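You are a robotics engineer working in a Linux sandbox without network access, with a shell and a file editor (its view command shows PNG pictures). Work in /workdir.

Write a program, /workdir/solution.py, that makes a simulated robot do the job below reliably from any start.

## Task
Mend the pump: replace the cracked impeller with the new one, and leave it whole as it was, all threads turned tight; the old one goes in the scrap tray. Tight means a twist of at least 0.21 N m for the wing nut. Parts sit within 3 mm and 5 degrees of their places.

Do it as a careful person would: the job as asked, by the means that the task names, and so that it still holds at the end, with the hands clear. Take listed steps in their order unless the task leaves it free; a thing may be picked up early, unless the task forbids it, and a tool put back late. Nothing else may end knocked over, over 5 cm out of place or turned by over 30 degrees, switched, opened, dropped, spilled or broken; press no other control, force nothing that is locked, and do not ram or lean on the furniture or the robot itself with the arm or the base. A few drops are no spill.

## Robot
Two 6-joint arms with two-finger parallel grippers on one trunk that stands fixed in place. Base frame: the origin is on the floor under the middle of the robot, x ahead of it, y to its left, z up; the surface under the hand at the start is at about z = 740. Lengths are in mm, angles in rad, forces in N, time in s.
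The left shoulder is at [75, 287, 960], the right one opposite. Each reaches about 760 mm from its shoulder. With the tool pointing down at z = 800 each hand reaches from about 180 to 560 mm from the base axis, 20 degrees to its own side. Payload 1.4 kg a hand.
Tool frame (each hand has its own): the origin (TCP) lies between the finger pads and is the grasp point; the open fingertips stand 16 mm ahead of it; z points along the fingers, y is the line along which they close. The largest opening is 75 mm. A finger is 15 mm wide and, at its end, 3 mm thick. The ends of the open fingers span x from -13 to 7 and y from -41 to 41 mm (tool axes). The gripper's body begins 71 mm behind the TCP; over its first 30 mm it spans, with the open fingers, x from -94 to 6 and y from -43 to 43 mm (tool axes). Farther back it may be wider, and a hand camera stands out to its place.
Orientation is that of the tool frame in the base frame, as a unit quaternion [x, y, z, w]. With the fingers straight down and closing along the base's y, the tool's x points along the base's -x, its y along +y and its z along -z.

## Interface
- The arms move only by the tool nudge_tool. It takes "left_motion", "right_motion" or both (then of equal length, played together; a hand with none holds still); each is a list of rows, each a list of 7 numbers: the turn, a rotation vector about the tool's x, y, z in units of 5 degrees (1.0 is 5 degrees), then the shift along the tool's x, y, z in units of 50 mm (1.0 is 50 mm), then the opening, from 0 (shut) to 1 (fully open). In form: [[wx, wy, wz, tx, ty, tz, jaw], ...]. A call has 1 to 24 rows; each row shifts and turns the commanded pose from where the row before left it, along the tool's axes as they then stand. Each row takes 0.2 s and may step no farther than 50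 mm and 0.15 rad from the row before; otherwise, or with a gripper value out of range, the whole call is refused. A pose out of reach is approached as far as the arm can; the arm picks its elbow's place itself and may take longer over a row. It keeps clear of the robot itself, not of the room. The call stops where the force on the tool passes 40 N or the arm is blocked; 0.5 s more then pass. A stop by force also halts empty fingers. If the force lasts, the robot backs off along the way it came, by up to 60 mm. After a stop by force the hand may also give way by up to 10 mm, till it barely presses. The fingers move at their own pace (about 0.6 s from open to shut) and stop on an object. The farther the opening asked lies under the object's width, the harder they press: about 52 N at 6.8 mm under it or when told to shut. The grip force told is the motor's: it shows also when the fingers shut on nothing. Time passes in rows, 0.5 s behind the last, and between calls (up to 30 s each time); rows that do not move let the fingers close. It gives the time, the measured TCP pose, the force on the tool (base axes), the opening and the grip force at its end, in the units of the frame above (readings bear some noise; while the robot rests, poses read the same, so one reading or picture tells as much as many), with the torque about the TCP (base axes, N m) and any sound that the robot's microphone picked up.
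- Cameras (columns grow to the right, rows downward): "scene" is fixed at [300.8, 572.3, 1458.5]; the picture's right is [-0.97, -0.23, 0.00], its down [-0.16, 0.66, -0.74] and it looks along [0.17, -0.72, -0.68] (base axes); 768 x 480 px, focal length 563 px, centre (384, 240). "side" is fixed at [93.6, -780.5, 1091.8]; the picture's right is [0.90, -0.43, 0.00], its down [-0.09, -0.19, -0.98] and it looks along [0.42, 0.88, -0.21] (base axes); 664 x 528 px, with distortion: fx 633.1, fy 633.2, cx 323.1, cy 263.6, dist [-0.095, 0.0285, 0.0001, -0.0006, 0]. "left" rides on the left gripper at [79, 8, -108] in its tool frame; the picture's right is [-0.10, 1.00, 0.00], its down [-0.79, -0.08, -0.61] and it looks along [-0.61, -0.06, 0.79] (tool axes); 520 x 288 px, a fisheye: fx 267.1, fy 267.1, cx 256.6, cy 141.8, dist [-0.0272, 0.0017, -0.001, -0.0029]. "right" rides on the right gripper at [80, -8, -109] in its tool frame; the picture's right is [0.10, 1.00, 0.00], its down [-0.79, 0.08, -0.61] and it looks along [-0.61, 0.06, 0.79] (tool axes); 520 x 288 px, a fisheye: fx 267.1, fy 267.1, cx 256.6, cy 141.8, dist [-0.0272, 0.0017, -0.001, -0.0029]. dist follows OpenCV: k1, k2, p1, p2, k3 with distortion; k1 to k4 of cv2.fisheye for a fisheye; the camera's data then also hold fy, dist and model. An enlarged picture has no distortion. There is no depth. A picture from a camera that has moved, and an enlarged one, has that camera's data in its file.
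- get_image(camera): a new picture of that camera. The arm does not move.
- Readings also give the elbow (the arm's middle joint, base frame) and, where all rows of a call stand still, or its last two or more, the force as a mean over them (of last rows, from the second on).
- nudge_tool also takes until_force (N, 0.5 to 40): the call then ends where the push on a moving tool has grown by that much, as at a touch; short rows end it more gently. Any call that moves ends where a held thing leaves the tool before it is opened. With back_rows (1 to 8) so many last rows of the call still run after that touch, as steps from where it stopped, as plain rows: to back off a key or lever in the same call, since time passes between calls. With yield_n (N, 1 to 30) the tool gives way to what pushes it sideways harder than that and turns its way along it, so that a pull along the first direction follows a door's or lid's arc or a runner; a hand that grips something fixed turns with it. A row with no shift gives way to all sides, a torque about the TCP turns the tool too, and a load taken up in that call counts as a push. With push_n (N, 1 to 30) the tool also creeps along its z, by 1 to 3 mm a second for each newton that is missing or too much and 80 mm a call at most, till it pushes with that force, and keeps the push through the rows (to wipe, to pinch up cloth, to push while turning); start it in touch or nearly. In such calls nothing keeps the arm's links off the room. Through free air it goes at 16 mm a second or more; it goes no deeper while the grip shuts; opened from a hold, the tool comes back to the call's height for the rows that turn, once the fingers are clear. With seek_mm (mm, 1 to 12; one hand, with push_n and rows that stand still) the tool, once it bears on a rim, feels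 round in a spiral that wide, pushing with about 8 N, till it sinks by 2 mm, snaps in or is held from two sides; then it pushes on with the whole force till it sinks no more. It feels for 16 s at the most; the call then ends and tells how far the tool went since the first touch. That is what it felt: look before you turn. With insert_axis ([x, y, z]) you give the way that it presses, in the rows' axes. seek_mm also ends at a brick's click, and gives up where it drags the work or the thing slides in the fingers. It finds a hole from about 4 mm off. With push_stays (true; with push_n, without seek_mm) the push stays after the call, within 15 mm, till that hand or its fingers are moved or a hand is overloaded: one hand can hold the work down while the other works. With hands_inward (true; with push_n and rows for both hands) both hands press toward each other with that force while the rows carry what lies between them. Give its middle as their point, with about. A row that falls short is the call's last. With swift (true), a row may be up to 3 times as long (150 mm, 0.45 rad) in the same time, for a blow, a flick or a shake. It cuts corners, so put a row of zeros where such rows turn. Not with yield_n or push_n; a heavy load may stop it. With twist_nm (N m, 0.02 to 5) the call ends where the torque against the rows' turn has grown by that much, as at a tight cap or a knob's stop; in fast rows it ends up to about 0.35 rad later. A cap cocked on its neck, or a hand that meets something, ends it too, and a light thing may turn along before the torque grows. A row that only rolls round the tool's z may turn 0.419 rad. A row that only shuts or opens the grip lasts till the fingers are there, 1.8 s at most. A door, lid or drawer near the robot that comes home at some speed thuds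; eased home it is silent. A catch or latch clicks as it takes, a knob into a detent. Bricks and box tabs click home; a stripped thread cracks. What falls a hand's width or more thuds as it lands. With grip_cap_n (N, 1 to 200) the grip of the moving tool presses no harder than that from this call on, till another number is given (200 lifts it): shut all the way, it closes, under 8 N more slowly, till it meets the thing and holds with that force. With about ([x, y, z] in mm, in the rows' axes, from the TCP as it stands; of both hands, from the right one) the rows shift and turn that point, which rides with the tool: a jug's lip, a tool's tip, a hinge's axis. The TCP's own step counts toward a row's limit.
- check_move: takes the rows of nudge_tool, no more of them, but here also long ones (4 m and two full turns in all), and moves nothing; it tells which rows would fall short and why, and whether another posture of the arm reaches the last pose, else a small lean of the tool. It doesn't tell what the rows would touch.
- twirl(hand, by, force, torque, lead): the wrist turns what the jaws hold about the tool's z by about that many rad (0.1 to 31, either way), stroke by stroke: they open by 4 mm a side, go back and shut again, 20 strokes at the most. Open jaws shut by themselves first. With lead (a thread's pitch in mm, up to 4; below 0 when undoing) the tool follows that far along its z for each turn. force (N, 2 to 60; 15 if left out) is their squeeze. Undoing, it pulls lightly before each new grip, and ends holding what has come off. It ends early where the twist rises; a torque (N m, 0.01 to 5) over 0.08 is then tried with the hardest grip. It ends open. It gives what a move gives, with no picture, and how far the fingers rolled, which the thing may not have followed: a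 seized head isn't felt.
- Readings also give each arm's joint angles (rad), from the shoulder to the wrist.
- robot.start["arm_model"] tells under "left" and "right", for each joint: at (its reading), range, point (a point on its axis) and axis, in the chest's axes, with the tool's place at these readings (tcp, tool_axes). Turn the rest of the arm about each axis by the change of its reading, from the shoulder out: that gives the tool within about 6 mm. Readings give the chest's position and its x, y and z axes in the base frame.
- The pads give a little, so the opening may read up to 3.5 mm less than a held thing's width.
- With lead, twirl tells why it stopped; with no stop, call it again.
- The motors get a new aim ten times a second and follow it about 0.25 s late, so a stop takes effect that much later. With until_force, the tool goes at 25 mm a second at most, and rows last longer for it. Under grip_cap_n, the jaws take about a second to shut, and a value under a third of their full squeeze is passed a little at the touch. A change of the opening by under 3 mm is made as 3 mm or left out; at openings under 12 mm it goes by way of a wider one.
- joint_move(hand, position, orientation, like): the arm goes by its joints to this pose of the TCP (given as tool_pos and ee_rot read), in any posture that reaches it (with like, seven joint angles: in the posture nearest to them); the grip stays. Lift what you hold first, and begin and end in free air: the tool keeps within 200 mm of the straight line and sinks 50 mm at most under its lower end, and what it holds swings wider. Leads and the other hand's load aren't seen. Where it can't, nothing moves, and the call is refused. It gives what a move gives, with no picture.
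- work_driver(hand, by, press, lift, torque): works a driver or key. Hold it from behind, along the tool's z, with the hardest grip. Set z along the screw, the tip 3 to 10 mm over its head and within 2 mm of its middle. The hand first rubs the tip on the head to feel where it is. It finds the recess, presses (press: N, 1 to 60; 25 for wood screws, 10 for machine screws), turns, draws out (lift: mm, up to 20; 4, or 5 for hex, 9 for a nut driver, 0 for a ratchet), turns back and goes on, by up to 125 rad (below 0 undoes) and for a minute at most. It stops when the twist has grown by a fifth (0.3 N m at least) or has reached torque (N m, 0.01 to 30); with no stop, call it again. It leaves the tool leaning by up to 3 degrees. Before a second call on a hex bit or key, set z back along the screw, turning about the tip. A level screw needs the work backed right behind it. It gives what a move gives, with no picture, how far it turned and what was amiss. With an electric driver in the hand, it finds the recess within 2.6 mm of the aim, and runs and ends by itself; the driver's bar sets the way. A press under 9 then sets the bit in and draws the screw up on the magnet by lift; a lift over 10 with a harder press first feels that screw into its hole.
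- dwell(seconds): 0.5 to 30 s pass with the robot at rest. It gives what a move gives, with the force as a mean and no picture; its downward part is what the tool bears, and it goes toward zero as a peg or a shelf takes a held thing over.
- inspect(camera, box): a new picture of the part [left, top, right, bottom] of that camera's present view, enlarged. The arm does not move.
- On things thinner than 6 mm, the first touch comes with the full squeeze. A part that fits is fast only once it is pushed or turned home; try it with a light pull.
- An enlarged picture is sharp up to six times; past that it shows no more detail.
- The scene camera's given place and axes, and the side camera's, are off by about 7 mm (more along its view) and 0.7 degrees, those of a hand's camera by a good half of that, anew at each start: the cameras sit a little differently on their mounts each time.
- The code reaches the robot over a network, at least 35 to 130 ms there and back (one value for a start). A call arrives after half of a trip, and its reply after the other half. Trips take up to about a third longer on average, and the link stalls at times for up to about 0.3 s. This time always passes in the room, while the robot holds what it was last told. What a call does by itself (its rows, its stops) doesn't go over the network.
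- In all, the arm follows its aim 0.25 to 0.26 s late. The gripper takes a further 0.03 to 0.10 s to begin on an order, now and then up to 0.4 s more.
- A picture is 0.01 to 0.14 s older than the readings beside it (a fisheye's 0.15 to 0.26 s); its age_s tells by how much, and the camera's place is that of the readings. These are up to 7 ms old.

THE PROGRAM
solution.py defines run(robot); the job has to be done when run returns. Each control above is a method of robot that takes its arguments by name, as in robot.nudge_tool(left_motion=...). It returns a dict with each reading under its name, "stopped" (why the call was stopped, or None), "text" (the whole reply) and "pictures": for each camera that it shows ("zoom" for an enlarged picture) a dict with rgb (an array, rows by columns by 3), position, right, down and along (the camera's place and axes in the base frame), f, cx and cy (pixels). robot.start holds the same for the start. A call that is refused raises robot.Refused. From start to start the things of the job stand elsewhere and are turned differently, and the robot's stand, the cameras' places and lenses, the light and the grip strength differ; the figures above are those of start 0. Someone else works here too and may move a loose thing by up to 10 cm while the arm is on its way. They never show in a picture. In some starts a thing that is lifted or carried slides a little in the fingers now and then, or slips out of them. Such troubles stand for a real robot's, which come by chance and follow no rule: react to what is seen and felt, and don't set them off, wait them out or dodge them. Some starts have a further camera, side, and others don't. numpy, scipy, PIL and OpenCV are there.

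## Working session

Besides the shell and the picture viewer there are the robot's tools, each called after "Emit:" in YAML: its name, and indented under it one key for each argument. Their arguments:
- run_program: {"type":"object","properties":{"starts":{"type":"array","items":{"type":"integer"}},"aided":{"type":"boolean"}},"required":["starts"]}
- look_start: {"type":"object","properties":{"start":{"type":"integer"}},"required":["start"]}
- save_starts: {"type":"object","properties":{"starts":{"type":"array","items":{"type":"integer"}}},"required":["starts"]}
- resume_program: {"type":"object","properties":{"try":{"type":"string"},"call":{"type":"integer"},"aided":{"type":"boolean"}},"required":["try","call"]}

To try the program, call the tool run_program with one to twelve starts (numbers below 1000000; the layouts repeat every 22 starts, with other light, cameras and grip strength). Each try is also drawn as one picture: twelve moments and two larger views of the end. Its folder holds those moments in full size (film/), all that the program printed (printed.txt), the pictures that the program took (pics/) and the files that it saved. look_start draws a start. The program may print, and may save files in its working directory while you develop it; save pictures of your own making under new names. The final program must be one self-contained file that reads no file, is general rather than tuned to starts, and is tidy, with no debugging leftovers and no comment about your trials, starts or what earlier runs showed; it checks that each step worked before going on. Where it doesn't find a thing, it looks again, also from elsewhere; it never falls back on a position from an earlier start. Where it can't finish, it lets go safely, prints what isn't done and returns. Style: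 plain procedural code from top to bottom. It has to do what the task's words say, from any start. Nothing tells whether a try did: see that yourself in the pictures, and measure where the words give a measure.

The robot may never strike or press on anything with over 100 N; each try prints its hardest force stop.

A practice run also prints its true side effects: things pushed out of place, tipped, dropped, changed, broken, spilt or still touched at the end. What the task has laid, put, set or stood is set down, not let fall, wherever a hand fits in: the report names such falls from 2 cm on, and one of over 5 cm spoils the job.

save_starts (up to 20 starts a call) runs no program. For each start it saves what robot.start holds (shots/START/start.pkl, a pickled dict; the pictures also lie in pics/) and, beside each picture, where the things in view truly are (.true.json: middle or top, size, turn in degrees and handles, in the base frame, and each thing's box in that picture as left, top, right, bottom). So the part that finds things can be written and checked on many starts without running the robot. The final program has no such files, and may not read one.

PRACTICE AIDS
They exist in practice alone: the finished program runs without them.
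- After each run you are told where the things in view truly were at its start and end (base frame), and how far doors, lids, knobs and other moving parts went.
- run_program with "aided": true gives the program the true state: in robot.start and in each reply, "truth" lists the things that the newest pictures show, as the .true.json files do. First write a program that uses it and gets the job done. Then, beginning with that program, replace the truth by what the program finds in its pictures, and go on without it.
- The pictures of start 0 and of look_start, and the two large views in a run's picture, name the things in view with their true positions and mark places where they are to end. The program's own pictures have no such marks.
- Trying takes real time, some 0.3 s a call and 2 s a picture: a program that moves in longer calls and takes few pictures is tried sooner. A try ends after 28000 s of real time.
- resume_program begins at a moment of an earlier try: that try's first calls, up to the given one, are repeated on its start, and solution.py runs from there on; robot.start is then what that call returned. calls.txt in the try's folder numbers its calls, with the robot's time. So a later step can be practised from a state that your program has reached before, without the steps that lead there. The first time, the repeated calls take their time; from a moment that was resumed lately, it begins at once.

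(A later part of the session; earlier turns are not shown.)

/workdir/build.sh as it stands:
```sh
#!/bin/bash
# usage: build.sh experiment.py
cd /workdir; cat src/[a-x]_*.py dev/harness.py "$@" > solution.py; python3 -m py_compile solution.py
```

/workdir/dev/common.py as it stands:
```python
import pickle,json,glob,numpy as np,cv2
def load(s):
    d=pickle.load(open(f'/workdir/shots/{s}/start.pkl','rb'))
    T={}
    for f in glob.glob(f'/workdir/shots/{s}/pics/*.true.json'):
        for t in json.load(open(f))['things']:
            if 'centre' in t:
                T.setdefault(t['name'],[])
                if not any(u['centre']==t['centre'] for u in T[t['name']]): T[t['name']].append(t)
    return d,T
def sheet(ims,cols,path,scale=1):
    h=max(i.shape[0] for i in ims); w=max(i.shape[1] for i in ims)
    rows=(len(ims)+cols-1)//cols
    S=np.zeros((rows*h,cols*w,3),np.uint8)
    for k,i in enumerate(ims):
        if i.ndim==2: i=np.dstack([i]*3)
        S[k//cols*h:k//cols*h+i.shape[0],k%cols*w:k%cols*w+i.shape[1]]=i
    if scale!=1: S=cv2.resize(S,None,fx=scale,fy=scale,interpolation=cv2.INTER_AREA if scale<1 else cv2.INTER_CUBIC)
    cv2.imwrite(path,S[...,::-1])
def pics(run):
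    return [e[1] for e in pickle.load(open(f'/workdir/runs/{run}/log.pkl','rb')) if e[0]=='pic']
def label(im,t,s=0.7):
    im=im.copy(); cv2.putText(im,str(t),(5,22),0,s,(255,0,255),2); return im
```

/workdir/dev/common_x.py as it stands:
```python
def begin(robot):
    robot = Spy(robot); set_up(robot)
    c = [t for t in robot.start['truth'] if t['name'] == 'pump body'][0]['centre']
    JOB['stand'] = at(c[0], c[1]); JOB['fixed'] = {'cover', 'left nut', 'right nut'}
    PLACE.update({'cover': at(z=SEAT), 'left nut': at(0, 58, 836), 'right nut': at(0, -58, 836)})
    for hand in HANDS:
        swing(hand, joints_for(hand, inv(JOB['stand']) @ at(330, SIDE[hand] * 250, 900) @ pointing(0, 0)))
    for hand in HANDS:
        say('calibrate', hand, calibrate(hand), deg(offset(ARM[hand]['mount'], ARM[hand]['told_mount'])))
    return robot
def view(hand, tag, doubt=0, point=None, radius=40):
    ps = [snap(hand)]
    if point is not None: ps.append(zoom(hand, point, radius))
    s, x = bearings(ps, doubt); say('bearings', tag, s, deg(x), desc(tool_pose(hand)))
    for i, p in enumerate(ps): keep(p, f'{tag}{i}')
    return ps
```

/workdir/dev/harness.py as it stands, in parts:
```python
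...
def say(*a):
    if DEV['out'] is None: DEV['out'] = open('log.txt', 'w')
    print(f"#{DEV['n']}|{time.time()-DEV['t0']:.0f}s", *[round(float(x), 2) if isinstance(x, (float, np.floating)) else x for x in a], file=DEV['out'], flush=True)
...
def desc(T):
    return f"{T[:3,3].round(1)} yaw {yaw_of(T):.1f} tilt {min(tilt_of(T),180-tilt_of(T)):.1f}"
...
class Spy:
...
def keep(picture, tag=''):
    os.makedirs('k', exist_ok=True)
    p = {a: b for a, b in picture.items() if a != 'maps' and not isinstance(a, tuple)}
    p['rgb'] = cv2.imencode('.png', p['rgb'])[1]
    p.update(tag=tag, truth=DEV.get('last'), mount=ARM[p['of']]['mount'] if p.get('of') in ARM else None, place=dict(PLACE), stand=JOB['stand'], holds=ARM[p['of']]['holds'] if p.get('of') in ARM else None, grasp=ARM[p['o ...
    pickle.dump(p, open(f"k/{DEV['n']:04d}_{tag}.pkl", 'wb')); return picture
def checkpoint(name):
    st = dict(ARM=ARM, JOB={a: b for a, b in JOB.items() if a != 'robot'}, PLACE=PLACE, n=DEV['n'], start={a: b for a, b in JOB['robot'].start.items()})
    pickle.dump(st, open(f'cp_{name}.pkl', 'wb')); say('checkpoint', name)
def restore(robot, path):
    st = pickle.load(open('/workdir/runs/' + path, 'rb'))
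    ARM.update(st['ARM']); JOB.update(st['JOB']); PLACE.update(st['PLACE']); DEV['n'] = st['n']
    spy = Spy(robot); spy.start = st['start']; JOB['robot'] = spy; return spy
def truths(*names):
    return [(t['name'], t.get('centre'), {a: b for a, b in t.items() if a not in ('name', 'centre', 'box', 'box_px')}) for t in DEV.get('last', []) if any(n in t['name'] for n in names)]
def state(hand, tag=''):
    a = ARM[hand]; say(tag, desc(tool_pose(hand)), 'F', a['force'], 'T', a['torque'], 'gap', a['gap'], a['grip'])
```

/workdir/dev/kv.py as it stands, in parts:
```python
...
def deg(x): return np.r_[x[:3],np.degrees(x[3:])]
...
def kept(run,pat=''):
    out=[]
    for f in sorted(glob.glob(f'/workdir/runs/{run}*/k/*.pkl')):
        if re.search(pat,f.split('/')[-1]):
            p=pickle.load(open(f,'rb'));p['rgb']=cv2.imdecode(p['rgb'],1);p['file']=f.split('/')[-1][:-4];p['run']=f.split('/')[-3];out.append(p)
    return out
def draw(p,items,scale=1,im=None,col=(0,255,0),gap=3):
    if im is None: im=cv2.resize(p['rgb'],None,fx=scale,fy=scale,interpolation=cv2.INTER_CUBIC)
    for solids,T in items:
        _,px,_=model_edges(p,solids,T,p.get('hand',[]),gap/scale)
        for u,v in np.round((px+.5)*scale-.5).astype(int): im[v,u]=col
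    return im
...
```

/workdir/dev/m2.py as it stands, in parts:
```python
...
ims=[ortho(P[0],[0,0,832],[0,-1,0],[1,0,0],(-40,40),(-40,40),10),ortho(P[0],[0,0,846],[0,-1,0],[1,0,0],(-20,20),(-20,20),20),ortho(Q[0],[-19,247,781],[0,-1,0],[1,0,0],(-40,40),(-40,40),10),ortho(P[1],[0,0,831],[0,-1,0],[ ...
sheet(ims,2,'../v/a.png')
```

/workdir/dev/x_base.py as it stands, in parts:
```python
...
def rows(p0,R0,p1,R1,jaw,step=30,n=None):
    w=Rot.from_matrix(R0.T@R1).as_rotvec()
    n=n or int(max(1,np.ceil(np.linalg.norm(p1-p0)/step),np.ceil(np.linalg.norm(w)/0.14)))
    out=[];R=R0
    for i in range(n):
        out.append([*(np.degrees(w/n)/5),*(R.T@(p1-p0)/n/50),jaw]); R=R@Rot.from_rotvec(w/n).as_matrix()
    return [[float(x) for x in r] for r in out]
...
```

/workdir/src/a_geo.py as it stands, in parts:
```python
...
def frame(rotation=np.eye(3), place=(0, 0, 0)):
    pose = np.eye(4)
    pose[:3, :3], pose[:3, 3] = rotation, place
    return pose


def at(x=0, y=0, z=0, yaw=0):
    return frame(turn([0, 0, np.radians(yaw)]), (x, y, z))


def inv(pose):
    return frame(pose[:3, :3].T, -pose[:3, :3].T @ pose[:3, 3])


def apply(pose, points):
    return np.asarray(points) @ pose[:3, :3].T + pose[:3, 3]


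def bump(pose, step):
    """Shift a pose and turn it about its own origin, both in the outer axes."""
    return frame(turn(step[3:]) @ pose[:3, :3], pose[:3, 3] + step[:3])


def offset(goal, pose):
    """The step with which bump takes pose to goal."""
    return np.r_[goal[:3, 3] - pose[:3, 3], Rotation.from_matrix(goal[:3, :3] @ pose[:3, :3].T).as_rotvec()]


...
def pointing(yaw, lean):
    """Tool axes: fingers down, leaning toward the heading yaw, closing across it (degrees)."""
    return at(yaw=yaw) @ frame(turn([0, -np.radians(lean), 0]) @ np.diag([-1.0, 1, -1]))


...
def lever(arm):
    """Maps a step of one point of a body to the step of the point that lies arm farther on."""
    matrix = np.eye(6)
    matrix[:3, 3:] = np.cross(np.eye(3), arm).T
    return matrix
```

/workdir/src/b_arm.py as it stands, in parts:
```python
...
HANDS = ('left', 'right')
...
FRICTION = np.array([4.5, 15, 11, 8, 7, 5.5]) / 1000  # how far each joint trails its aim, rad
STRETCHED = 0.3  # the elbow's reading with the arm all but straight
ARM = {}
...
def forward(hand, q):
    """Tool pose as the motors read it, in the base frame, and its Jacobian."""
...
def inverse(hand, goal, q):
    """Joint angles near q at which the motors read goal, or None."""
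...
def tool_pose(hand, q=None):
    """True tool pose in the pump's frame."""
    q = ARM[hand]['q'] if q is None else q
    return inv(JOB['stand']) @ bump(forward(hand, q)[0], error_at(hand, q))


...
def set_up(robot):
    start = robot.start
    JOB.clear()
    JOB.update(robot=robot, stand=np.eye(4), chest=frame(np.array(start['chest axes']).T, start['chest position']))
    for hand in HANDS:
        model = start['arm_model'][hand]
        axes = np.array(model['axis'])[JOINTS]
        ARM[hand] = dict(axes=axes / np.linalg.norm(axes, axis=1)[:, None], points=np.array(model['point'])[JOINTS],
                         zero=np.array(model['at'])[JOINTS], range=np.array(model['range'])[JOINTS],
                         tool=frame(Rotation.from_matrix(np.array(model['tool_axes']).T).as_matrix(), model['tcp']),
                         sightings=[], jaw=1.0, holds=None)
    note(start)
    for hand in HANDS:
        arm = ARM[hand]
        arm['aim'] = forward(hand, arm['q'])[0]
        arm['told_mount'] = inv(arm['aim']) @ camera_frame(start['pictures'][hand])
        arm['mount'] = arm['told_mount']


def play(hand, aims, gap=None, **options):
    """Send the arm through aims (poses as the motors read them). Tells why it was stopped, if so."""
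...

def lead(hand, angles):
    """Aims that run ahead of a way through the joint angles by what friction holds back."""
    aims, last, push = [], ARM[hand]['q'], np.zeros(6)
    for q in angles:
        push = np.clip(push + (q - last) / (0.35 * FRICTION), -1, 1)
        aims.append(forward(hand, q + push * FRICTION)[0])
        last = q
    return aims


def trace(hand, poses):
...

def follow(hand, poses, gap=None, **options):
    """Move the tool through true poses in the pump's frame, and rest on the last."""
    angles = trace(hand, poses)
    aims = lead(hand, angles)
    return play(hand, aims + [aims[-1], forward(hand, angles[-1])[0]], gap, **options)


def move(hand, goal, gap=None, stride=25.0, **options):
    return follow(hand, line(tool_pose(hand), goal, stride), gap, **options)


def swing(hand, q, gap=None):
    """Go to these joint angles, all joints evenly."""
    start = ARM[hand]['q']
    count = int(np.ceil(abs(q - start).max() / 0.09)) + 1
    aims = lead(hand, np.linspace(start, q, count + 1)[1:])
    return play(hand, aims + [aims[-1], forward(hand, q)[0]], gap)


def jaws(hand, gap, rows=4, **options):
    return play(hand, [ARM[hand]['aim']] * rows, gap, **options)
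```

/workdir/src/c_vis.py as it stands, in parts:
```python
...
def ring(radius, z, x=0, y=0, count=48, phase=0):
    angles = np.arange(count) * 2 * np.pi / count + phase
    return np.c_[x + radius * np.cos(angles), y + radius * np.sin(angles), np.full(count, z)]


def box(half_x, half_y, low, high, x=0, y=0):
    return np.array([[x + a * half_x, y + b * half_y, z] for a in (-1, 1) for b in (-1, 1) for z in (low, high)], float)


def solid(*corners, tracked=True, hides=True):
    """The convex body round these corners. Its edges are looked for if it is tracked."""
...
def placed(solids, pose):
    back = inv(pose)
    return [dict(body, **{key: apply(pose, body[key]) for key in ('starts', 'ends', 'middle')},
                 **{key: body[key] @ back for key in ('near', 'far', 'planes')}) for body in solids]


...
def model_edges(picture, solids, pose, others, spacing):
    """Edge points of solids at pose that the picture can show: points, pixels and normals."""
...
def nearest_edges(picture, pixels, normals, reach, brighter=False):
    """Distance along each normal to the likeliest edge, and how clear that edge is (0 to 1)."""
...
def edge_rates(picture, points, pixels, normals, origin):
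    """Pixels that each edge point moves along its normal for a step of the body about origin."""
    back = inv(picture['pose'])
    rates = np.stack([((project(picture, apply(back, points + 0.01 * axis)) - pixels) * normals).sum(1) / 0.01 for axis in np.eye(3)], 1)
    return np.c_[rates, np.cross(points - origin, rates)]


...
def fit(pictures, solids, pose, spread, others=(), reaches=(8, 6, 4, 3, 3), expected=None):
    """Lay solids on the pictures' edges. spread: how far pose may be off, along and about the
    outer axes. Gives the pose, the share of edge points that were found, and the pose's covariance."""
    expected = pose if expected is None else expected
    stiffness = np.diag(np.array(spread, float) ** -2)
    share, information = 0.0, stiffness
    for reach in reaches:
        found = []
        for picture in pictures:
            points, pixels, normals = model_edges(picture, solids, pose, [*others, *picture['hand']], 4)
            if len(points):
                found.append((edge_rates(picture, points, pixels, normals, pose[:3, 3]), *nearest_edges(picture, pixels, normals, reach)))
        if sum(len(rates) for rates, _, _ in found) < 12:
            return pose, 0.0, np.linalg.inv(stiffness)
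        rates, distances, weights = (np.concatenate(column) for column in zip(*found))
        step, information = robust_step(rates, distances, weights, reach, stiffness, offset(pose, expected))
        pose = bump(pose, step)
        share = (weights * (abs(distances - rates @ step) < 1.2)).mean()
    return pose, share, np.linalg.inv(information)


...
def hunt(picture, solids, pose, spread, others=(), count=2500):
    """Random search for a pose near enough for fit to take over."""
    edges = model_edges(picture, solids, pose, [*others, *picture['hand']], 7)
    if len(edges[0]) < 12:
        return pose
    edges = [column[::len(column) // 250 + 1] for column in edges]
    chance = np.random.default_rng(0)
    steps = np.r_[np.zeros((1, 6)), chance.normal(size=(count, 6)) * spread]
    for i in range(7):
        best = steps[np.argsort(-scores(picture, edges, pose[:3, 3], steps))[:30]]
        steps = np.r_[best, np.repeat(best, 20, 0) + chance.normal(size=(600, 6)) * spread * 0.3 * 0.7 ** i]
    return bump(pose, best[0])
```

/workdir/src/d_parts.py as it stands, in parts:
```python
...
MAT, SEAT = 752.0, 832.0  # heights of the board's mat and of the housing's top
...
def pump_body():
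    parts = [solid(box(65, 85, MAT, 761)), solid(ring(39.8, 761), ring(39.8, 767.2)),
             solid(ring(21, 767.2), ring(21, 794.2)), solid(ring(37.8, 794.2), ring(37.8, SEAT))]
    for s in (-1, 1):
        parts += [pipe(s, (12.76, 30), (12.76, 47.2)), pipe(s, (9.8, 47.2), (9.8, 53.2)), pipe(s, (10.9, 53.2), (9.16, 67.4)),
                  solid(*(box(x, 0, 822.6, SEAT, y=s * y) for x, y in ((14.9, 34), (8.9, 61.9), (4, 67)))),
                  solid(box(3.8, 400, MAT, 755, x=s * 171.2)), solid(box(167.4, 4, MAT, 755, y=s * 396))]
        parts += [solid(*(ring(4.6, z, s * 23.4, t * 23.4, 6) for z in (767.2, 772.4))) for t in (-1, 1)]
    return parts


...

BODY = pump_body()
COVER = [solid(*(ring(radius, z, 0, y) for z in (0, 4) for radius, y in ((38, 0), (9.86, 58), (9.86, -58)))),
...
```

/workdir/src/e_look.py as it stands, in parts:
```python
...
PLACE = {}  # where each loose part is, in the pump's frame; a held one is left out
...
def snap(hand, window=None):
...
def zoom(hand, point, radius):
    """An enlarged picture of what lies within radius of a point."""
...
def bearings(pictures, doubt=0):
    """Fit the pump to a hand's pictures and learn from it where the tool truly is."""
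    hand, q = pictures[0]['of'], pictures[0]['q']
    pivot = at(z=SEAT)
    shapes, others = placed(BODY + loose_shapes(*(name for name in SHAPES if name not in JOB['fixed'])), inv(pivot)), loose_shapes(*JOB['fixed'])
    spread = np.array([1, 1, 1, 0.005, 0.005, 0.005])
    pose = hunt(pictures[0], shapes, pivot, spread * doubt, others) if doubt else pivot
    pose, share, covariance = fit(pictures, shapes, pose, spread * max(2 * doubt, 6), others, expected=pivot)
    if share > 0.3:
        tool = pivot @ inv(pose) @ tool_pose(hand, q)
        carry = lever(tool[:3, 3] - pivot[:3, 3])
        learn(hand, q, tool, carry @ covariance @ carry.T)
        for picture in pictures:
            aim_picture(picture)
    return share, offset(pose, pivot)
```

View /workdir/v/a.png

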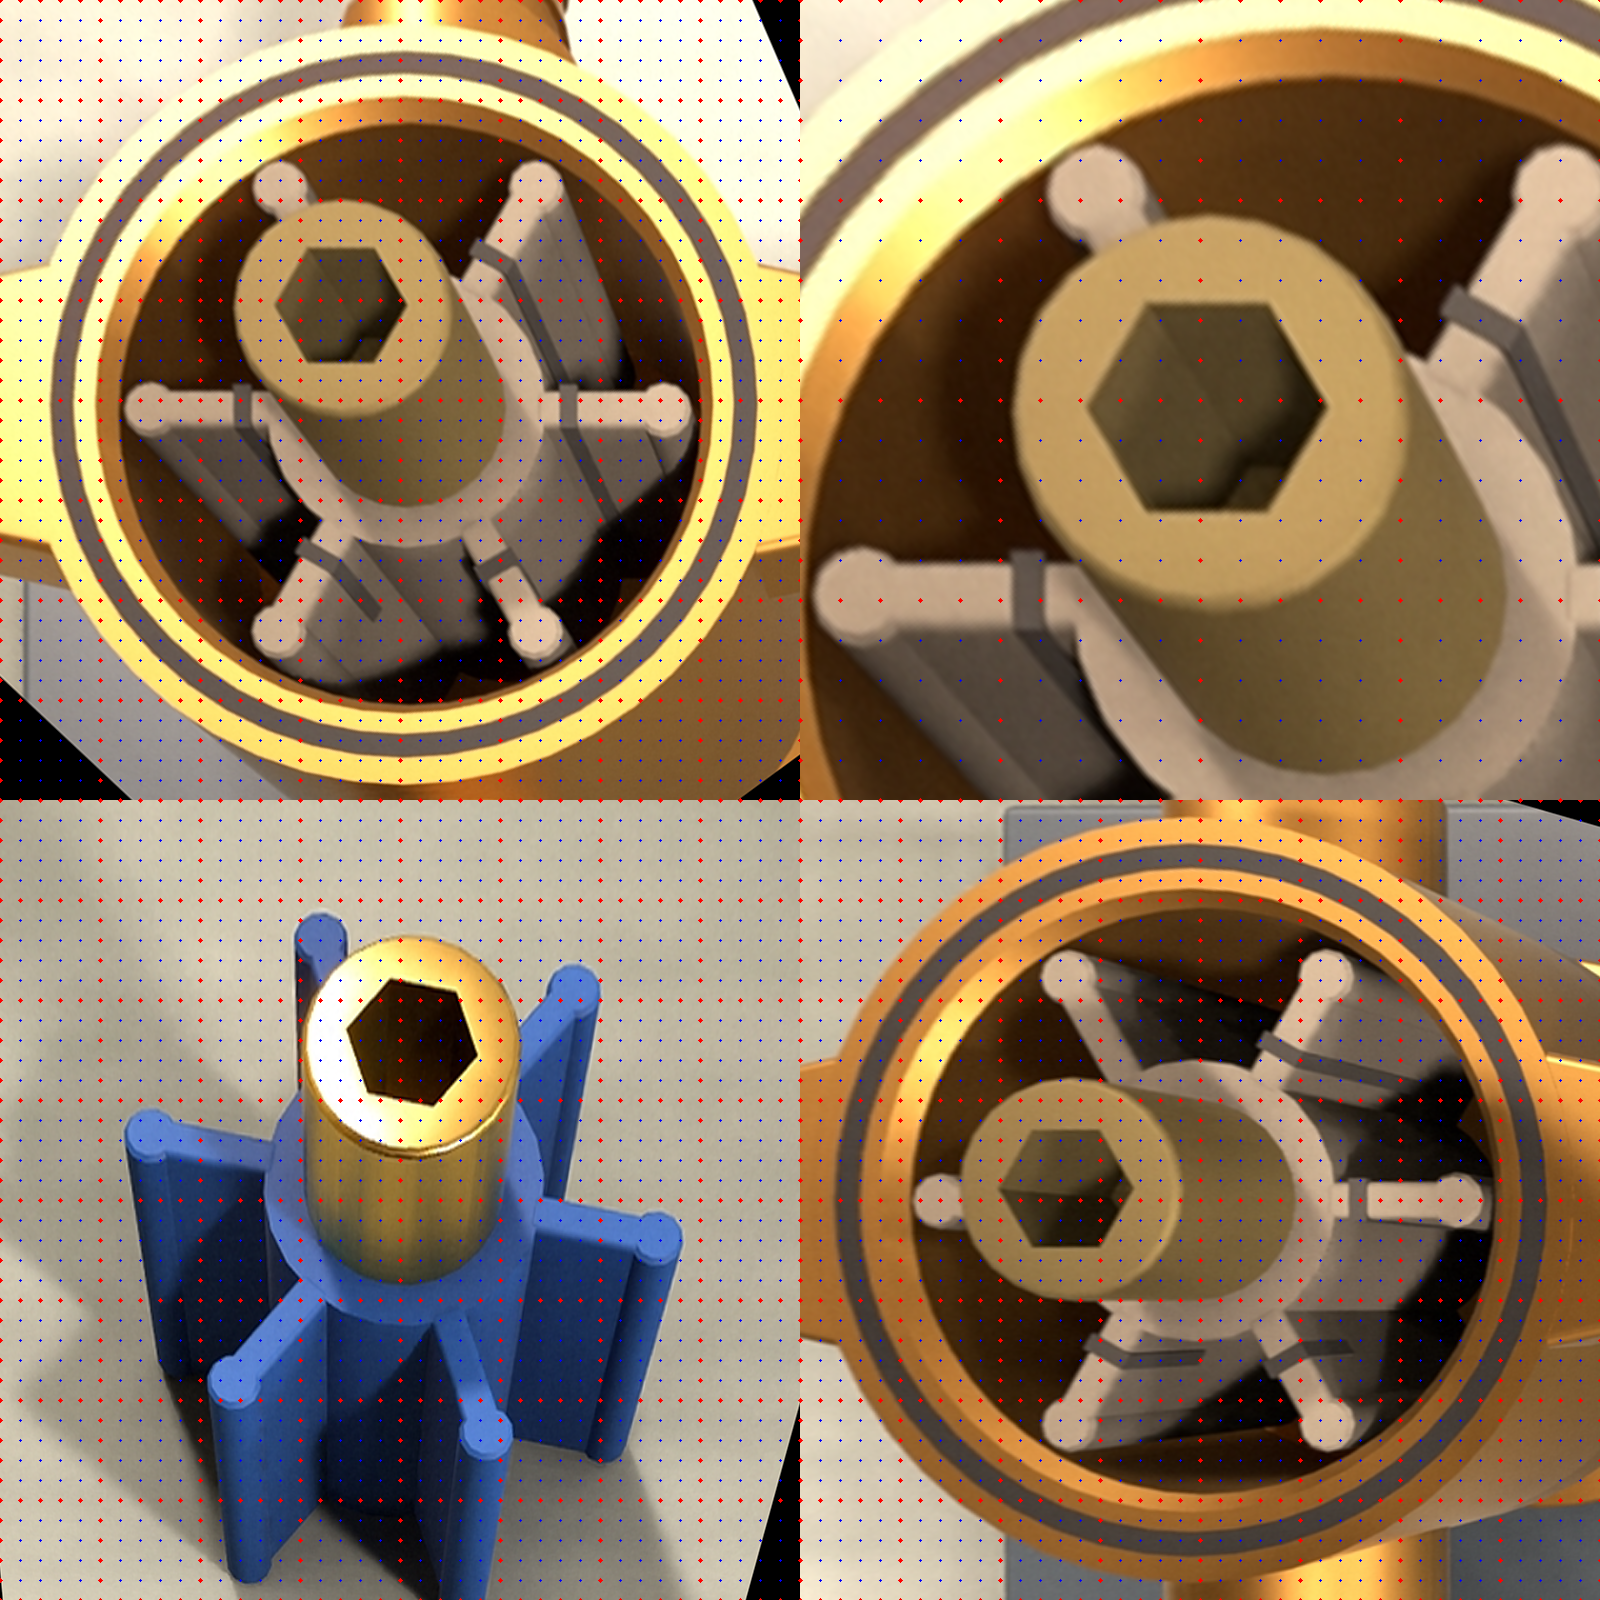

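```bash
cd /workdir/dev; python3 t7.py | grep kp; cat > s1.py <<'EOF'
from kv import *
from common import load
d,T=load(0)
class R: start=d
set_up(R);h='right'
qb=inverse(h,at(440,-190,900)@pointing(25,15),ARM[h]['q']);q1=inverse(h,at(380,-200,800)@pointing(25,15),qb)
X=[];Y=[]
for l in open('../runs/007_start0/log.txt'):
    if l.startswith('touch'): break
    v=re.findall(r'\[([^\]]*)\]',l)
    if len(v)<5: continue
    a=[np.array(x.replace(',',' ').split(),float) for x in v]
    J=forward(h,qb+a[1]/1000)[1];X.append(a[2]/1000);Y.append(-J.T@np.r_[a[3]/1000,a[4]])
X=np.array(X);Y=np.array(Y)
for j in range(6):
    k,b=np.polyfit(X[:,j],Y[:,j],1);print(j,round(k,1),round(b,3),'res Nm',np.std(Y[:,j]-k*X[:,j]-b).round(3),'mrad',(1000*np.std(Y[:,j]-k*X[:,j]-b)/k).round(1),np.corrcoef(X[:,j],Y[:,j])[0,1].round(2))
EOF
python3 s1.py
```

```text
kp [ 25.36 -10.46  72.3  -75.86   1.48   7.87] mean abs lag [ 2.95 13.5  12.81  9.16  6.89  5.73]
kp [ 15.81  -3.38  74.91 -53.98   2.48   7.72] mean abs lag [ 4.08 14.09  9.95  8.78  6.64  6.02]
0 9.9 0.0 res Nm 0.216 mrad 21.9 0.16
1 -5.8 -0.044 res Nm 0.397 mrad -68.0 -0.2
2 69.0 0.035 res Nm 0.618 mrad 9.0 0.78
3 -44.9 -0.175 res Nm 0.64 mrad -14.2 -0.44
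4 -0.5 -0.005 res Nm 0.099 mrad -185.7 -0.03
5 4.3 -0.004 res Nm 0.043 mrad 10.0 0.42
```

```bash
cd /workdir/dev; cat > shapefit.py <<'EOF'
from kv import *
from scipy.spatial import cKDTree
def shapefit(make,par,views,iters=(6,5,4,3,3),hold=()):
    """views: list of [pictures, pose, spread, others]"""
    keys=[k for k in par if k not in hold];n=len(keys);exp=[v[1] for v in views]
    for reach in iters:
        S=make(**par);Sd=[make(**{**par,k:par[k]+.1}) for k in keys];data=[]
        for v in views:
            v[1],sh,_=fit(v[0],S,v[1],v[2],v[3],(reach+1,reach),exp[len(data)]);rows=[]
            for p in v[0]:
                P,px,nr=model_edges(p,S,v[1],[*v[3],*p['hand']],4)
                if len(P)<5: continue
                d,w=nearest_edges(p,px,nr,reach);Js=[]
                for s in Sd:
                    _,q,m=model_edges(p,s,v[1],[],1);dist,i=cKDTree(np.c_[q,3*m[:,0]**2,4*m[:,0]*m[:,1]]).query(np.c_[px,3*nr[:,0]**2,4*nr[:,0]*nr[:,1]])
                    Js.append(np.where(dist<2.5,((q[i]-px)*m[i]).sum(1)*np.sign((m[i]*nr).sum(1)),0)/.1)
                rows.append((np.array(Js).T,edge_rates(p,P,px,nr,v[1][:3,3]),d,w))
            data.append([np.concatenate(c) for c in zip(*rows)]+[np.diag(np.array(v[2],float)**-2)*6,offset(v[1],exp[len(data)]),sh])
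        xs=np.zeros(n);xp=np.zeros((len(views),6))
        for k in range(5):
            A=np.eye(n)*30;b=np.zeros(n);keep=[]
            for i,(Js,Jp,o,w,Pr,cur,sh) in enumerate(data):
                W=w/(1+((o-Js@xs-Jp@xp[i])/max(reach*.6*.75**k,.8))**2)**2
                App=np.linalg.inv(Jp.T@(Jp*W[:,None])+Pr);Aps=Jp.T@(Js*W[:,None]);bp=Jp.T@(W*o)-Pr@cur
                A+=Js.T@(Js*W[:,None])-Aps.T@App@Aps;b+=Js.T@(W*o)-Aps.T@App@bp;keep.append((App,Aps,bp))
            xs=np.linalg.solve(A,b)
            for i,(App,Aps,bp) in enumerate(keep): xp[i]=App@(bp-Aps@xs)
        for j,k in enumerate(keys): par[k]+=float(xs[j])
        for v,x in zip(views,xp): v[1]=bump(v[1],x)
    print({k:round(v,2) for k,v in par.items()},'share',np.array([d[-1] for d in data]))
    for v,e in zip(views,exp): print(v[0][0]['file'],deg(offset(v[1],e)))
    return make(**par)
def show(S,views,path='../v/a.png',cols=4,scale=1):
    sheet([label(draw(v[0][-1],[(S,v[1])],1.5,gap=4),v[0][-1]['file']) for v in views],cols,path,scale)
EOF
cat > m3.py <<'EOF'
from shapefit import *
def imp(hub=13.8,top=28.5,boss=10.,hexr=6.,bead=26.,br=2.6,th=1.6,bev=.5):
    S=[solid(ring(hub,0,count=24),ring(hub,top,count=24)),solid(ring(boss,top,count=24),ring(boss,44-bev,count=24),ring(boss-bev,44,count=24)),solid(ring(hexr,43.9,count=6,phase=np.pi/2),ring(hexr,44.05,count=6,phase=np.pi/2),hides=False)]
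    for k in range(6):
        S+=placed([solid(box(th,(bead-13)/2,0,top,y=(bead+13)/2)),solid(ring(br,0,0,bead,12),ring(br,top,0,bead,12))],at(yaw=60*k))
    return S
sp=[3,3,2,.01,.01,.1]
V=[[[p],at(-19,247,752,-11),sp,[]] for p in kept('011',r'imp.*_1\.')]
S=imp()
for v in V: v[1]=hunt(v[0][0],S,v[1],np.array(sp))
par=dict(hub=13.8,top=28.5,boss=10.,hexr=6.,bead=26.,br=2.6,th=1.6,bev=.5)
S=shapefit(imp,par,V);ims=[label(draw(v[0][-1],[(S,v[1])],1.2,gap=4),v[0][-1]['file']) for v in V]
def nut(r0=7.5,r1=7.25,h=10.,cs=4.35,th=1.85,a=2.3,b=14.,c=7.3,d=12.3,e=19.2,f=12.8,g=21.3,i=9.1,j=19.5,k=9.6,w=16.):
    W=((5.2,a),(b,c),(w,d),(w,e),(f,g),(i,j),(5.2,k))
    return [solid(ring(r0,0,count=24),ring(r1,h,count=24)),solid(ring(cs,h-.1,count=24),ring(cs,h+.05,count=24),hides=False),*(solid(*(box(th,0,z,z,y=s*y) for y,z in W)) for s in(-1,1))]
par=dict(r0=7.5,r1=7.25,h=10.,cs=4.35,th=1.85,a=2.3,b=14.,c=7.3,d=12.3,e=19.2,f=12.8,g=21.3,i=9.1,j=19.5,k=9.6,w=16.)
V=[[[p],at(0,-58,836),[1,1,1,.01,.01,.02],[]] for p in kept('008',r'n._1\.')]
V+=[[[p],at(-109,118,752,-23) if 'left_left' in p['file'] else at(-113,-127,752,31),[2,2,1,.01,.01,.1],[]] for p in kept('011',r'left_(left|right)1')]
for v in V: v[1]=hunt(v[0][0],nut(),v[1],np.array(v[2]))
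S=shapefit(nut,par,V,hold=['w']);ims+=[label(draw(v[0][-1],[(S,v[1])],1.2,gap=4),v[0][-1]['file']) for v in (V[0],V[6],V[-1])]
sheet(ims,3,'../v/a.png',.9)
EOF
time python3 m3.py
```

```text
{'hub': 14.16, 'top': 29.12, 'boss': 9.96, 'hexr': 5.99, 'bead': 25.93, 'br': 2.73, 'th': 1.75, 'bev': 0.44} share [0.76 0.78 0.78]
0285_imp0_1 [ 0.6   0.05 -0.84 -0.11 -0.39 -0.2 ]
0289_imp-50_1 [ 0.43 -0.76 -0.91 -0.21  0.12 -0.28]
0293_imp40_1 [ 0.27  0.21 -0.44  0.09 -0.17 -0.21]
{'r0': 7.57, 'r1': 7.57, 'h': 10.14, 'cs': 4.38, 'th': 1.78, 'a': 2.11, 'b': 14.25, 'c': 7.47, 'd': 12.79, 'e': 19.14, 'f': 13.1, 'g': 21.02, 'i': 9.06, 'j': 19.07, 'k': 8.63, 'w': 16.0} share [0.65 0.68 0.64 0.68 0.54 0.52 0.59 0.6  0.54 0.61 0.52]
0019_n0_1 [ 0.42  0.12 -0.56  0.45  0.59 -0.53]
0022_n1_1 [ 0.57  0.08 -0.48  0.42  0.03  0.01]
0025_n2_1 [ 0.   -0.07  0.19  0.03 -0.54  0.35]
0028_n3_1 [ 0.33  0.52 -0.62 -0.76  0.19 -0.34]
0031_n4_1 [-0.02  0.25 -0.22 -0.17 -0.01  0.31]
0034_n5_1 [-0.13  0.6  -0.09 -0.08  0.4  -0.09]
0037_n6_1 [-0.22 -0.31  0.11 -0.23 -0.11 -0.32]
0040_n7_1 [-0.13 -0.14  0.16 -0.25 -0.11 -0.5 ]
0043_n8_1 [-0.21  0.04  0.11 -0.13  0.3  -0.15]
0046_n9_1 [ 0.04  0.83 -1.13 -0.46 -0.43  0.39]
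0194_left_right1 [ 0.1   0.07 -0.01 -0.03 -0.19 -0.74]
real	0m8.068s
user	0m7.882s
sys	0m0.309s
```

View /workdir/v/a.png

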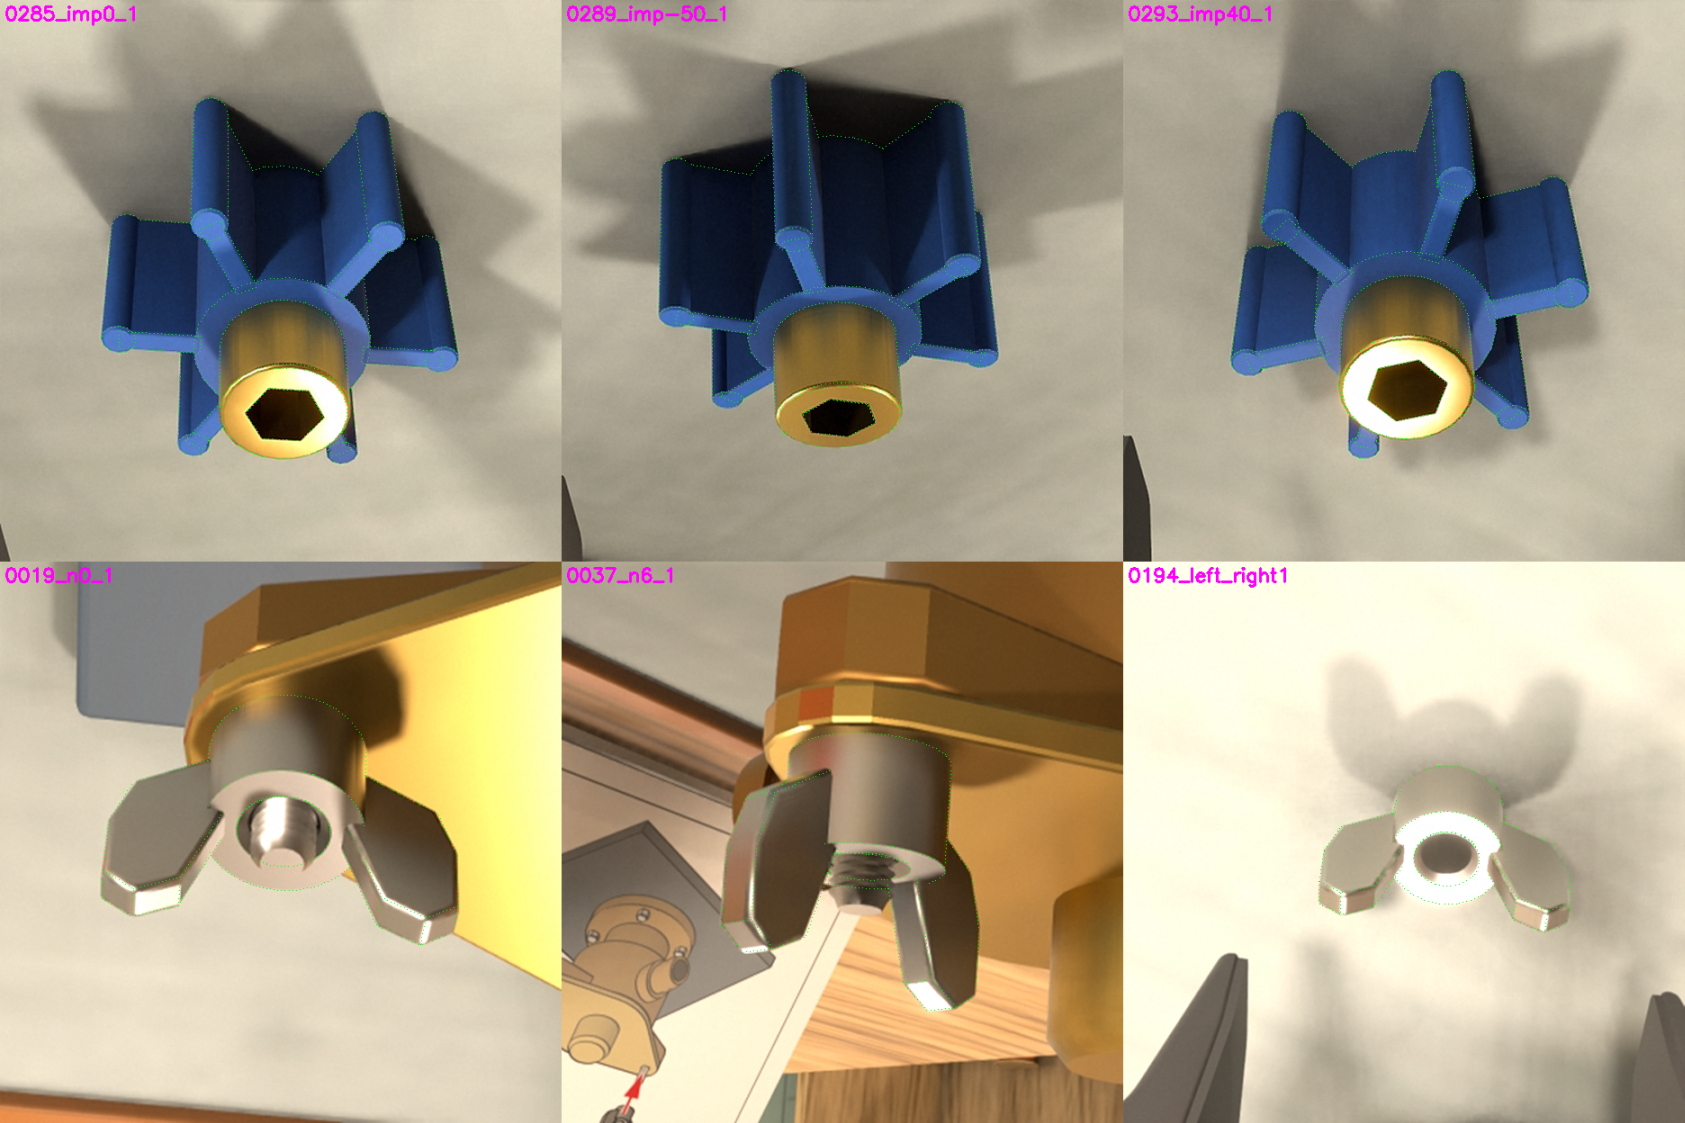

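```bash
cd /workdir; python3 - <<'EOF'
s=open('src/d_parts.py').read()
s=s[:s.index("BODY = pump_body()")]+'''def mark(radius, z, y=0, count=32, phase=0):
    """The rim of a hole or of a flat ring."""
    return solid(ring(radius, z - 0.1, 0, y, count, phase), ring(radius, z + 0.05, 0, y, count, phase), hides=False)


def impeller():
    vane = [solid(box(1.75, 6.5, 0, 29.1, y=19.5)), solid(ring(2.7, 0, 0, 25.9, 12), ring(2.7, 29.1, 0, 25.9, 12))]
    return [solid(ring(14.15, 0, count=24), ring(14.15, 29.1, count=24)), mark(6, 44, count=6, phase=np.pi / 2),
            solid(ring(10, 29.1, count=24), ring(10, 43.6, count=24), ring(9.55, 44, count=24)),
            *(body for k in range(6) for body in placed(vane, at(yaw=60 * k)))]


BODY = pump_body()
COVER = [solid(*(ring(radius, z, 0, y) for z in (0, 4) for radius, y in ((38, 0), (9.86, 58), (9.86, -58)))),
         solid(ring(15.37, 4), ring(15.37, 20.8), ring(13.2, 23)), mark(3.8, 4, 58), mark(3.8, 4, -58)]
WING = ((5.2, 2.1), (14.25, 7.45), (16, 12.8), (16, 19.15), (13.1, 21), (9.05, 19.1), (5.2, 8.6))
NUT = [solid(ring(7.55, 0, count=24), ring(7.55, 10.1, count=24)), mark(4.4, 10.1),
       *(solid(*(box(1.8, 0, z, z, y=s * y) for y, z in WING)) for s in (-1, 1))]
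IMPELLER = impeller()
SHAPES = {'cover': COVER, 'left nut': NUT, 'right nut': NUT, 'old impeller': IMPELLER, 'new impeller': IMPELLER}

'''
s=s.replace("solid(ring(21, 767.2), ring(21, 794.2)), solid(ring(37.8, 794.2), ring(37.8, SEAT))]","solid(ring(21, 767.2), ring(21, 794.2)), solid(ring(37.8, 794.2), ring(37.8, SEAT)),\n             mark(35.3, SEAT), mark(33, SEAT), mark(30.8, SEAT)]")
s=s.replace("solid(box(3.8, 400","solid(*(ring(radius, z, 0, s * 58, 16) for radius, z in ((2.85, SEAT), (2.85, 848.4), (1.9, 850.3)))),\n                  solid(box(3.8, 400")
open('src/d_parts.py','w').write(s)

s=open('src/c_vis.py').read()
s=s.replace('''    """Lay solids on the pictures' edges. spread: how far pose may be off, along and about the
    outer axes. Gives the pose, the share of edge points that were found, and the pose's covariance."""''','''    """Lay solids on the pictures' edges. spread: its columns are the steps by which pose may be off.
    Gives the pose, the share of edge points that were found, and the pose's covariance."""''')
s=s.replace("stiffness = np.diag(np.array(spread, float) ** -2)","stiffness = np.linalg.inv(spread @ spread.T)")
s=s.replace("chance.normal(size=(count, 6)) * spread]","chance.normal(size=(count, 6)) @ spread.T]").replace("chance.normal(size=(600, 6)) * spread * 0.3","chance.normal(size=(600, 6)) @ spread.T * 0.3")
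open('src/c_vis.py','w').write(s)
s=open('src/e_look.py').read()
s=s.replace("spread = np.array([1, 1, 1, 0.005, 0.005, 0.005])","spread = np.diag([1, 1, 1, 0.005, 0.005, 0.005])")
open('src/e_look.py','w').write(s)

s=open('src/b_arm.py').read()
s=s.replace("STRETCHED = 0.3","STIFFNESS = np.array([80, 80, 80, 40, 12, 10]) * 1000  # N mm per rad\nSTRETCHED = 0.3")
s=s.replace('''def lead(hand, angles):
    """Aims that run ahead of a way through the joint angles by what friction holds back."""
    aims, last, push = [], ARM[hand]['q'], np.zeros(6)
    for q in angles:
        push = np.clip(push + (q - last) / (0.35 * FRICTION), -1, 1)
        aims.append(forward(hand, q + push * FRICTION)[0])
        last = q
    return aims
''','''def aim_for(hand, q, press=0.0, drag=0):
    """The aim that holds the joints at q while the tool bears its load and presses down by press (N)."""
    lift = ARM[hand]['load'] - press
    return forward(hand, q + lift * forward(hand, q)[1][2] / STIFFNESS + drag * FRICTION)[0]


def lead(hand, angles, press=0.0):
    """Aims that run ahead of a way through the joint angles by what friction holds back, and rest at its end."""
    aims, last, drag = [], ARM[hand]['q'], np.zeros(6)
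    for q in angles:
        drag = np.clip(drag + (q - last) / (0.35 * FRICTION), -1, 1)
        aims.append(aim_for(hand, q, press, drag))
        last = q
    return aims + [aims[-1], aim_for(hand, last, press)]
''')
s=s.replace('''def follow(hand, poses, gap=None, **options):
    """Move the tool through true poses in the pump's frame, and rest on the last."""
    angles = trace(hand, poses)
    aims = lead(hand, angles)
    return play(hand, aims + [aims[-1], forward(hand, angles[-1])[0]], gap, **options)''','''def follow(hand, poses, gap=None, press=0.0, **options):
    """Move the tool through true poses in the pump's frame."""
    return play(hand, lead(hand, trace(hand, poses), press), gap, **options)''')
s=s.replace('''    aims = lead(hand, np.linspace(start, q, count + 1)[1:])
    return play(hand, aims + [aims[-1], forward(hand, q)[0]], gap)''','''    return play(hand, lead(hand, np.linspace(start, q, count + 1)[1:]), gap)''')
s=s.replace("jaw=1.0, holds=None)","jaw=1.0, holds=None, load=0.0)")
open('src/b_arm.py','w').write(s)
s=open('dev/harness.py').read()
s=s.replace("    spy = Spy(robot); spy.start","    for h in HANDS: ARM[h].setdefault('load', 0.0)\n    spy = Spy(robot); spy.start")
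open('dev/harness.py','w').write(s)
EOF
cat >> dev/common_x.py <<'EOF'
def tr(*n): say([(t[0], t[1], t[2].get('yaw'), t[2].get('tilt'), t[2].get('foot_top_z')) for t in truths(*n)])
def gr(P, z, yaw, lean, deep=7): return P @ at(z=z) @ pointing(yaw, lean) @ at(2, 0, -deep)
def held(h, tag, radius=45, zc=20):
    a = ARM[h]; name = a['holds']; P = tool_pose(h) @ a['grasp']
    ps = view(h, tag, 0, apply(P, [0, 0, zc]), radius)
    T = tool_pose(h, ps[0]['q']); P = T @ a['grasp']
    L = lever(P[:3, 3] - T[:3, 3]) @ np.kron(np.eye(2), T[:3, :3]) @ np.diag([2, .7, 2, .015, .06, .04])
    Q = hunt(ps[1], SHAPES[name], P, L, count=800)
    Q, sh, cov = fit(ps[1:], SHAPES[name], Q, L, expected=P)
    a['grasp'] = inv(T) @ Q; say('held', tag, sh, deg(offset(Q, P)), 'sd', deg(np.sqrt(np.diag(cov))), desc(Q))
def where(h, name, tag, radius=45, zc=20, sp=(3, 3, 1.5, .01, .01, .1)):
    P = PLACE[name]; ps = view(h, tag, 0, apply(P, [0, 0, zc]), radius); L = np.diag(sp)
    Q = hunt(ps[1], SHAPES[name], P, L, count=1500)
    Q, sh, cov = fit(ps[1:], SHAPES[name], Q, L, expected=P); say('where', tag, sh, desc(Q)); return Q
def part(h): return tool_pose(h) @ ARM[h]['grasp']
def align(h, P, n=4):
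    for i in range(n):
        move(h, P @ inv(ARM[h]['grasp'])); e = offset(part(h), P); say('align', deg(e))
        if np.hypot(*e[:2]) < .6 and abs(e[2]) < 3: break
def grab(h, name, load=0):
    jaws(h, 0, 1); a = ARM[h]; a['holds'] = name; a['grasp'] = inv(tool_pose(h)) @ PLACE.pop(name); a['load'] = load; state(h, 'grab ' + name)
def letgo(h):
    a = ARM[h]; PLACE[a['holds']] = part(h); a['holds'] = None; a['load'] = 0
    play(h, [aim_for(h, a['q'])] * 2); jaws(h, a['gap'] + 14, 1); state(h, 'letgo')
EOF
cat > dev/e8.py <<'EOF'
def run(robot):
    robot = restore(robot, '011_start0/cp_open.pkl'); say('begin')
    h = 'right'
    PLACE['old impeller'] = at(z=802); PLACE['new impeller'] = at(-19, 247, MAT, -11); PLACE['cover'] = at(-75, -248, MAT, -29)
    PLACE['left nut'] = at(-109, 118, MAT, -23); PLACE['right nut'] = at(-113, -127, MAT, 31)
    G = gr(at(z=802), 40.5, 30, 15, 8)
    move(h, G @ at(z=-25), 36); where(h, 'old impeller', 'old', 45, 35); move(h, G); move(h, G); state(h)
    grab(h, 'old impeller', .7)
    q = ARM[h]['q']; T0 = tool_pose(h)
    for F in range(2, 32, 2):
        play(h, [aim_for(h, q, -F)] * 2); say('pull', F, deg(offset(tool_pose(h), T0)), ARM[h]['force'], ARM[h]['torque'], ARM[h]['gap'])
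        if tool_pose(h)[2, 3] - T0[2, 3] > 8: break
    held(h, 'pulled'); tr('cracked')
    for z in (20, 35, 60):
        move(h, at(z=z) @ T0, stride=6); say('lift', z, deg(offset(tool_pose(h), T0)), ARM[h]['force'])
    held(h, 'out'); tr('cracked')
    move(h, at(70, -230, 865, -20) @ inv(ARM[h]['grasp'])); keep(snap(h), 'tray')
    move(h, at(70, -230, 790, -20) @ inv(ARM[h]['grasp'])); held(h, 'overtray'); keep(zoom(h, [70, -230, 765], 90), 'tray')
    move(h, at(70, -230, 754, -20) @ inv(ARM[h]['grasp']), stride=8, press=1.5); say(desc(part(h))); letgo(h)
    move(h, tool_pose(h) @ at(z=-45), 60); view(h, 'intray', 0, [70, -230, 765], 90); tr('cracked', 'tray')
    move(h, at(z=70) @ tool_pose(h))
    for yaw, lean, back in ((30, 5, 50), (80, 0, 50), (-20, 15, 45)):
        move(h, at(0, 0, 840) @ pointing(yaw, lean) @ at(z=-back), 75); view(h, f'empty{yaw}_{lean}_', 0, [0, 0, 825], 45)
    move(h, at(-130, -260, 930) @ pointing(0, 10))
    h = 'left'; name = 'new impeller'
    G = gr(PLACE[name], 40.5, -19, 22, 8)
    move(h, G @ at(z=-40), 36); PLACE[name] = where(h, name, 'new'); G = gr(PLACE[name], 40.5, -19, 22, 8)
    move(h, G); move(h, G); grab(h, name, .7)
    move(h, at(z=105) @ tool_pose(h)); held(h, 'newup')
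    goal = at(0, 0, 802, 0)
    move(h, at(z=58) @ goal @ inv(ARM[h]['grasp'])); held(h, 'newover')
    align(h, at(z=38) @ goal); held(h, 'newhover'); tr('new')
    align(h, at(z=36) @ goal)
    checkpoint('hover')
    for z in (30, 24, 16, 8, 0):
        move(h, at(z=z) @ goal @ inv(ARM[h]['grasp']), stride=3); say('down', z, desc(part(h)), ARM[h]['force'], ARM[h]['torque'])
    held(h, 'in'); tr('new')
    for F in (3, 6, 10, 15, 20, 25):
        if part(h)[2, 3] < 803: break
        P = at(z=part(h)[2, 3])
        follow(h, [P @ at(yaw=y) @ inv(ARM[h]['grasp']) for y in (0, 2, 4, 0, -4, -2, 0)], press=F); say('press', F, desc(part(h)), ARM[h]['force'], ARM[h]['torque'])
    held(h, 'pressed'); tr('new')
    letgo(h); move(h, tool_pose(h) @ at(z=-35)); PLACE[name] = at(z=802); where(h, name, 'seated', 45, 35, (1, 1, 4, .01, .01, .05)); tr('new')
    move(h, at(-130, 260, 930) @ pointing(0, 10))
    checkpoint('swapped')
    h = 'right'; name = 'cover'
    G = gr(PLACE[name], 16, 30, 15)
    move(h, G @ at(z=-45), 48); PLACE[name] = where(h, name, 'cover', 75, 5); G = gr(PLACE[name], 16, 30, 15)
    move(h, G); move(h, G); grab(h, name, 2.7)
    move(h, at(z=120) @ tool_pose(h)); held(h, 'covup', 75, 5)
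    goal = at(z=SEAT)
    move(h, at(z=40) @ goal @ inv(ARM[h]['grasp'])); held(h, 'covover', 75, 5)
    align(h, at(z=25) @ goal); held(h, 'covhover', 75, 5); tr('cover')
    align(h, at(z=23) @ goal)
    for z in (18, 13, 7, 0):
        move(h, at(z=z) @ goal @ inv(ARM[h]['grasp']), stride=3); say('down', z, desc(part(h)), ARM[h]['force'], ARM[h]['torque'])
    move(h, goal @ inv(ARM[h]['grasp']), press=4); held(h, 'covon', 75, 5); tr('cover')
    letgo(h); move(h, tool_pose(h) @ at(z=-35)); PLACE[name] = goal; where(h, name, 'covseated', 75, 5); tr('cover')
    checkpoint('covered')
EOF
./build.sh dev/common_x.py dev/e8.py
```

```text
(no output)
```

Emit:
resume_program:
  try: "011_start0"
  call: 335
  aided: true

```text
start 0: the program ran to its end; ended at 640 s after 121 calls; force stops 0; side effects: none; picture: runs/012_start0/film.png
truly, at the start (base frame, mm): new impeller middle [436.0, 197.0, 774.0], turned -101.0 degrees; pump cover middle [455.0, -50.0, 843.0], turned -90.0 degrees; wing nut middle [455.0, 8.0, 846.0], turned -90.0 degrees; wing nut middle [455.0, -108.0, 846.0], turned -90.0 degrees; scrap tray top [525.0, -280.0, 756.0], turned -90.0 degrees; pump body middle [455.0, -50.0, 801.0], turned -90.0 degrees; pump work board middle [455.0, -50.0, 750.0], turned -90.0 degrees; scrap tray middle [525.0, -280.0, 764.0], turned -90.0 degrees
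truly, at the end (base frame, mm): new impeller middle [458.0, -44.0, 853.0], turned -88.0 degrees; pump cover middle [430.0, -61.0, 862.0], turned -79.0 degrees; wing nut middle [346.0, 68.0, 762.0], turned -113.0 degrees; wing nut middle [342.0, -177.0, 762.0], turned 121.0 degrees; cracked impeller middle [523.0, -277.0, 778.0], turned -110.0 degrees; scrap tray top [525.0, -280.0, 756.0], turned -90.0 degrees; pump body middle [455.0, -51.0, 801.0], turned -90.0 degrees; pump work board middle [455.0, -50.0, 750.0], turned -90.0 degrees; scrap tray middle [525.0, -280.0, 764.0], turned -90.0 degrees; pump leaflet middle [779.0, -47.0, 873.0], turned -90.0 degrees; lamp work board middle [450.0, -50.0, 516.0], turned -90.0 degrees
```

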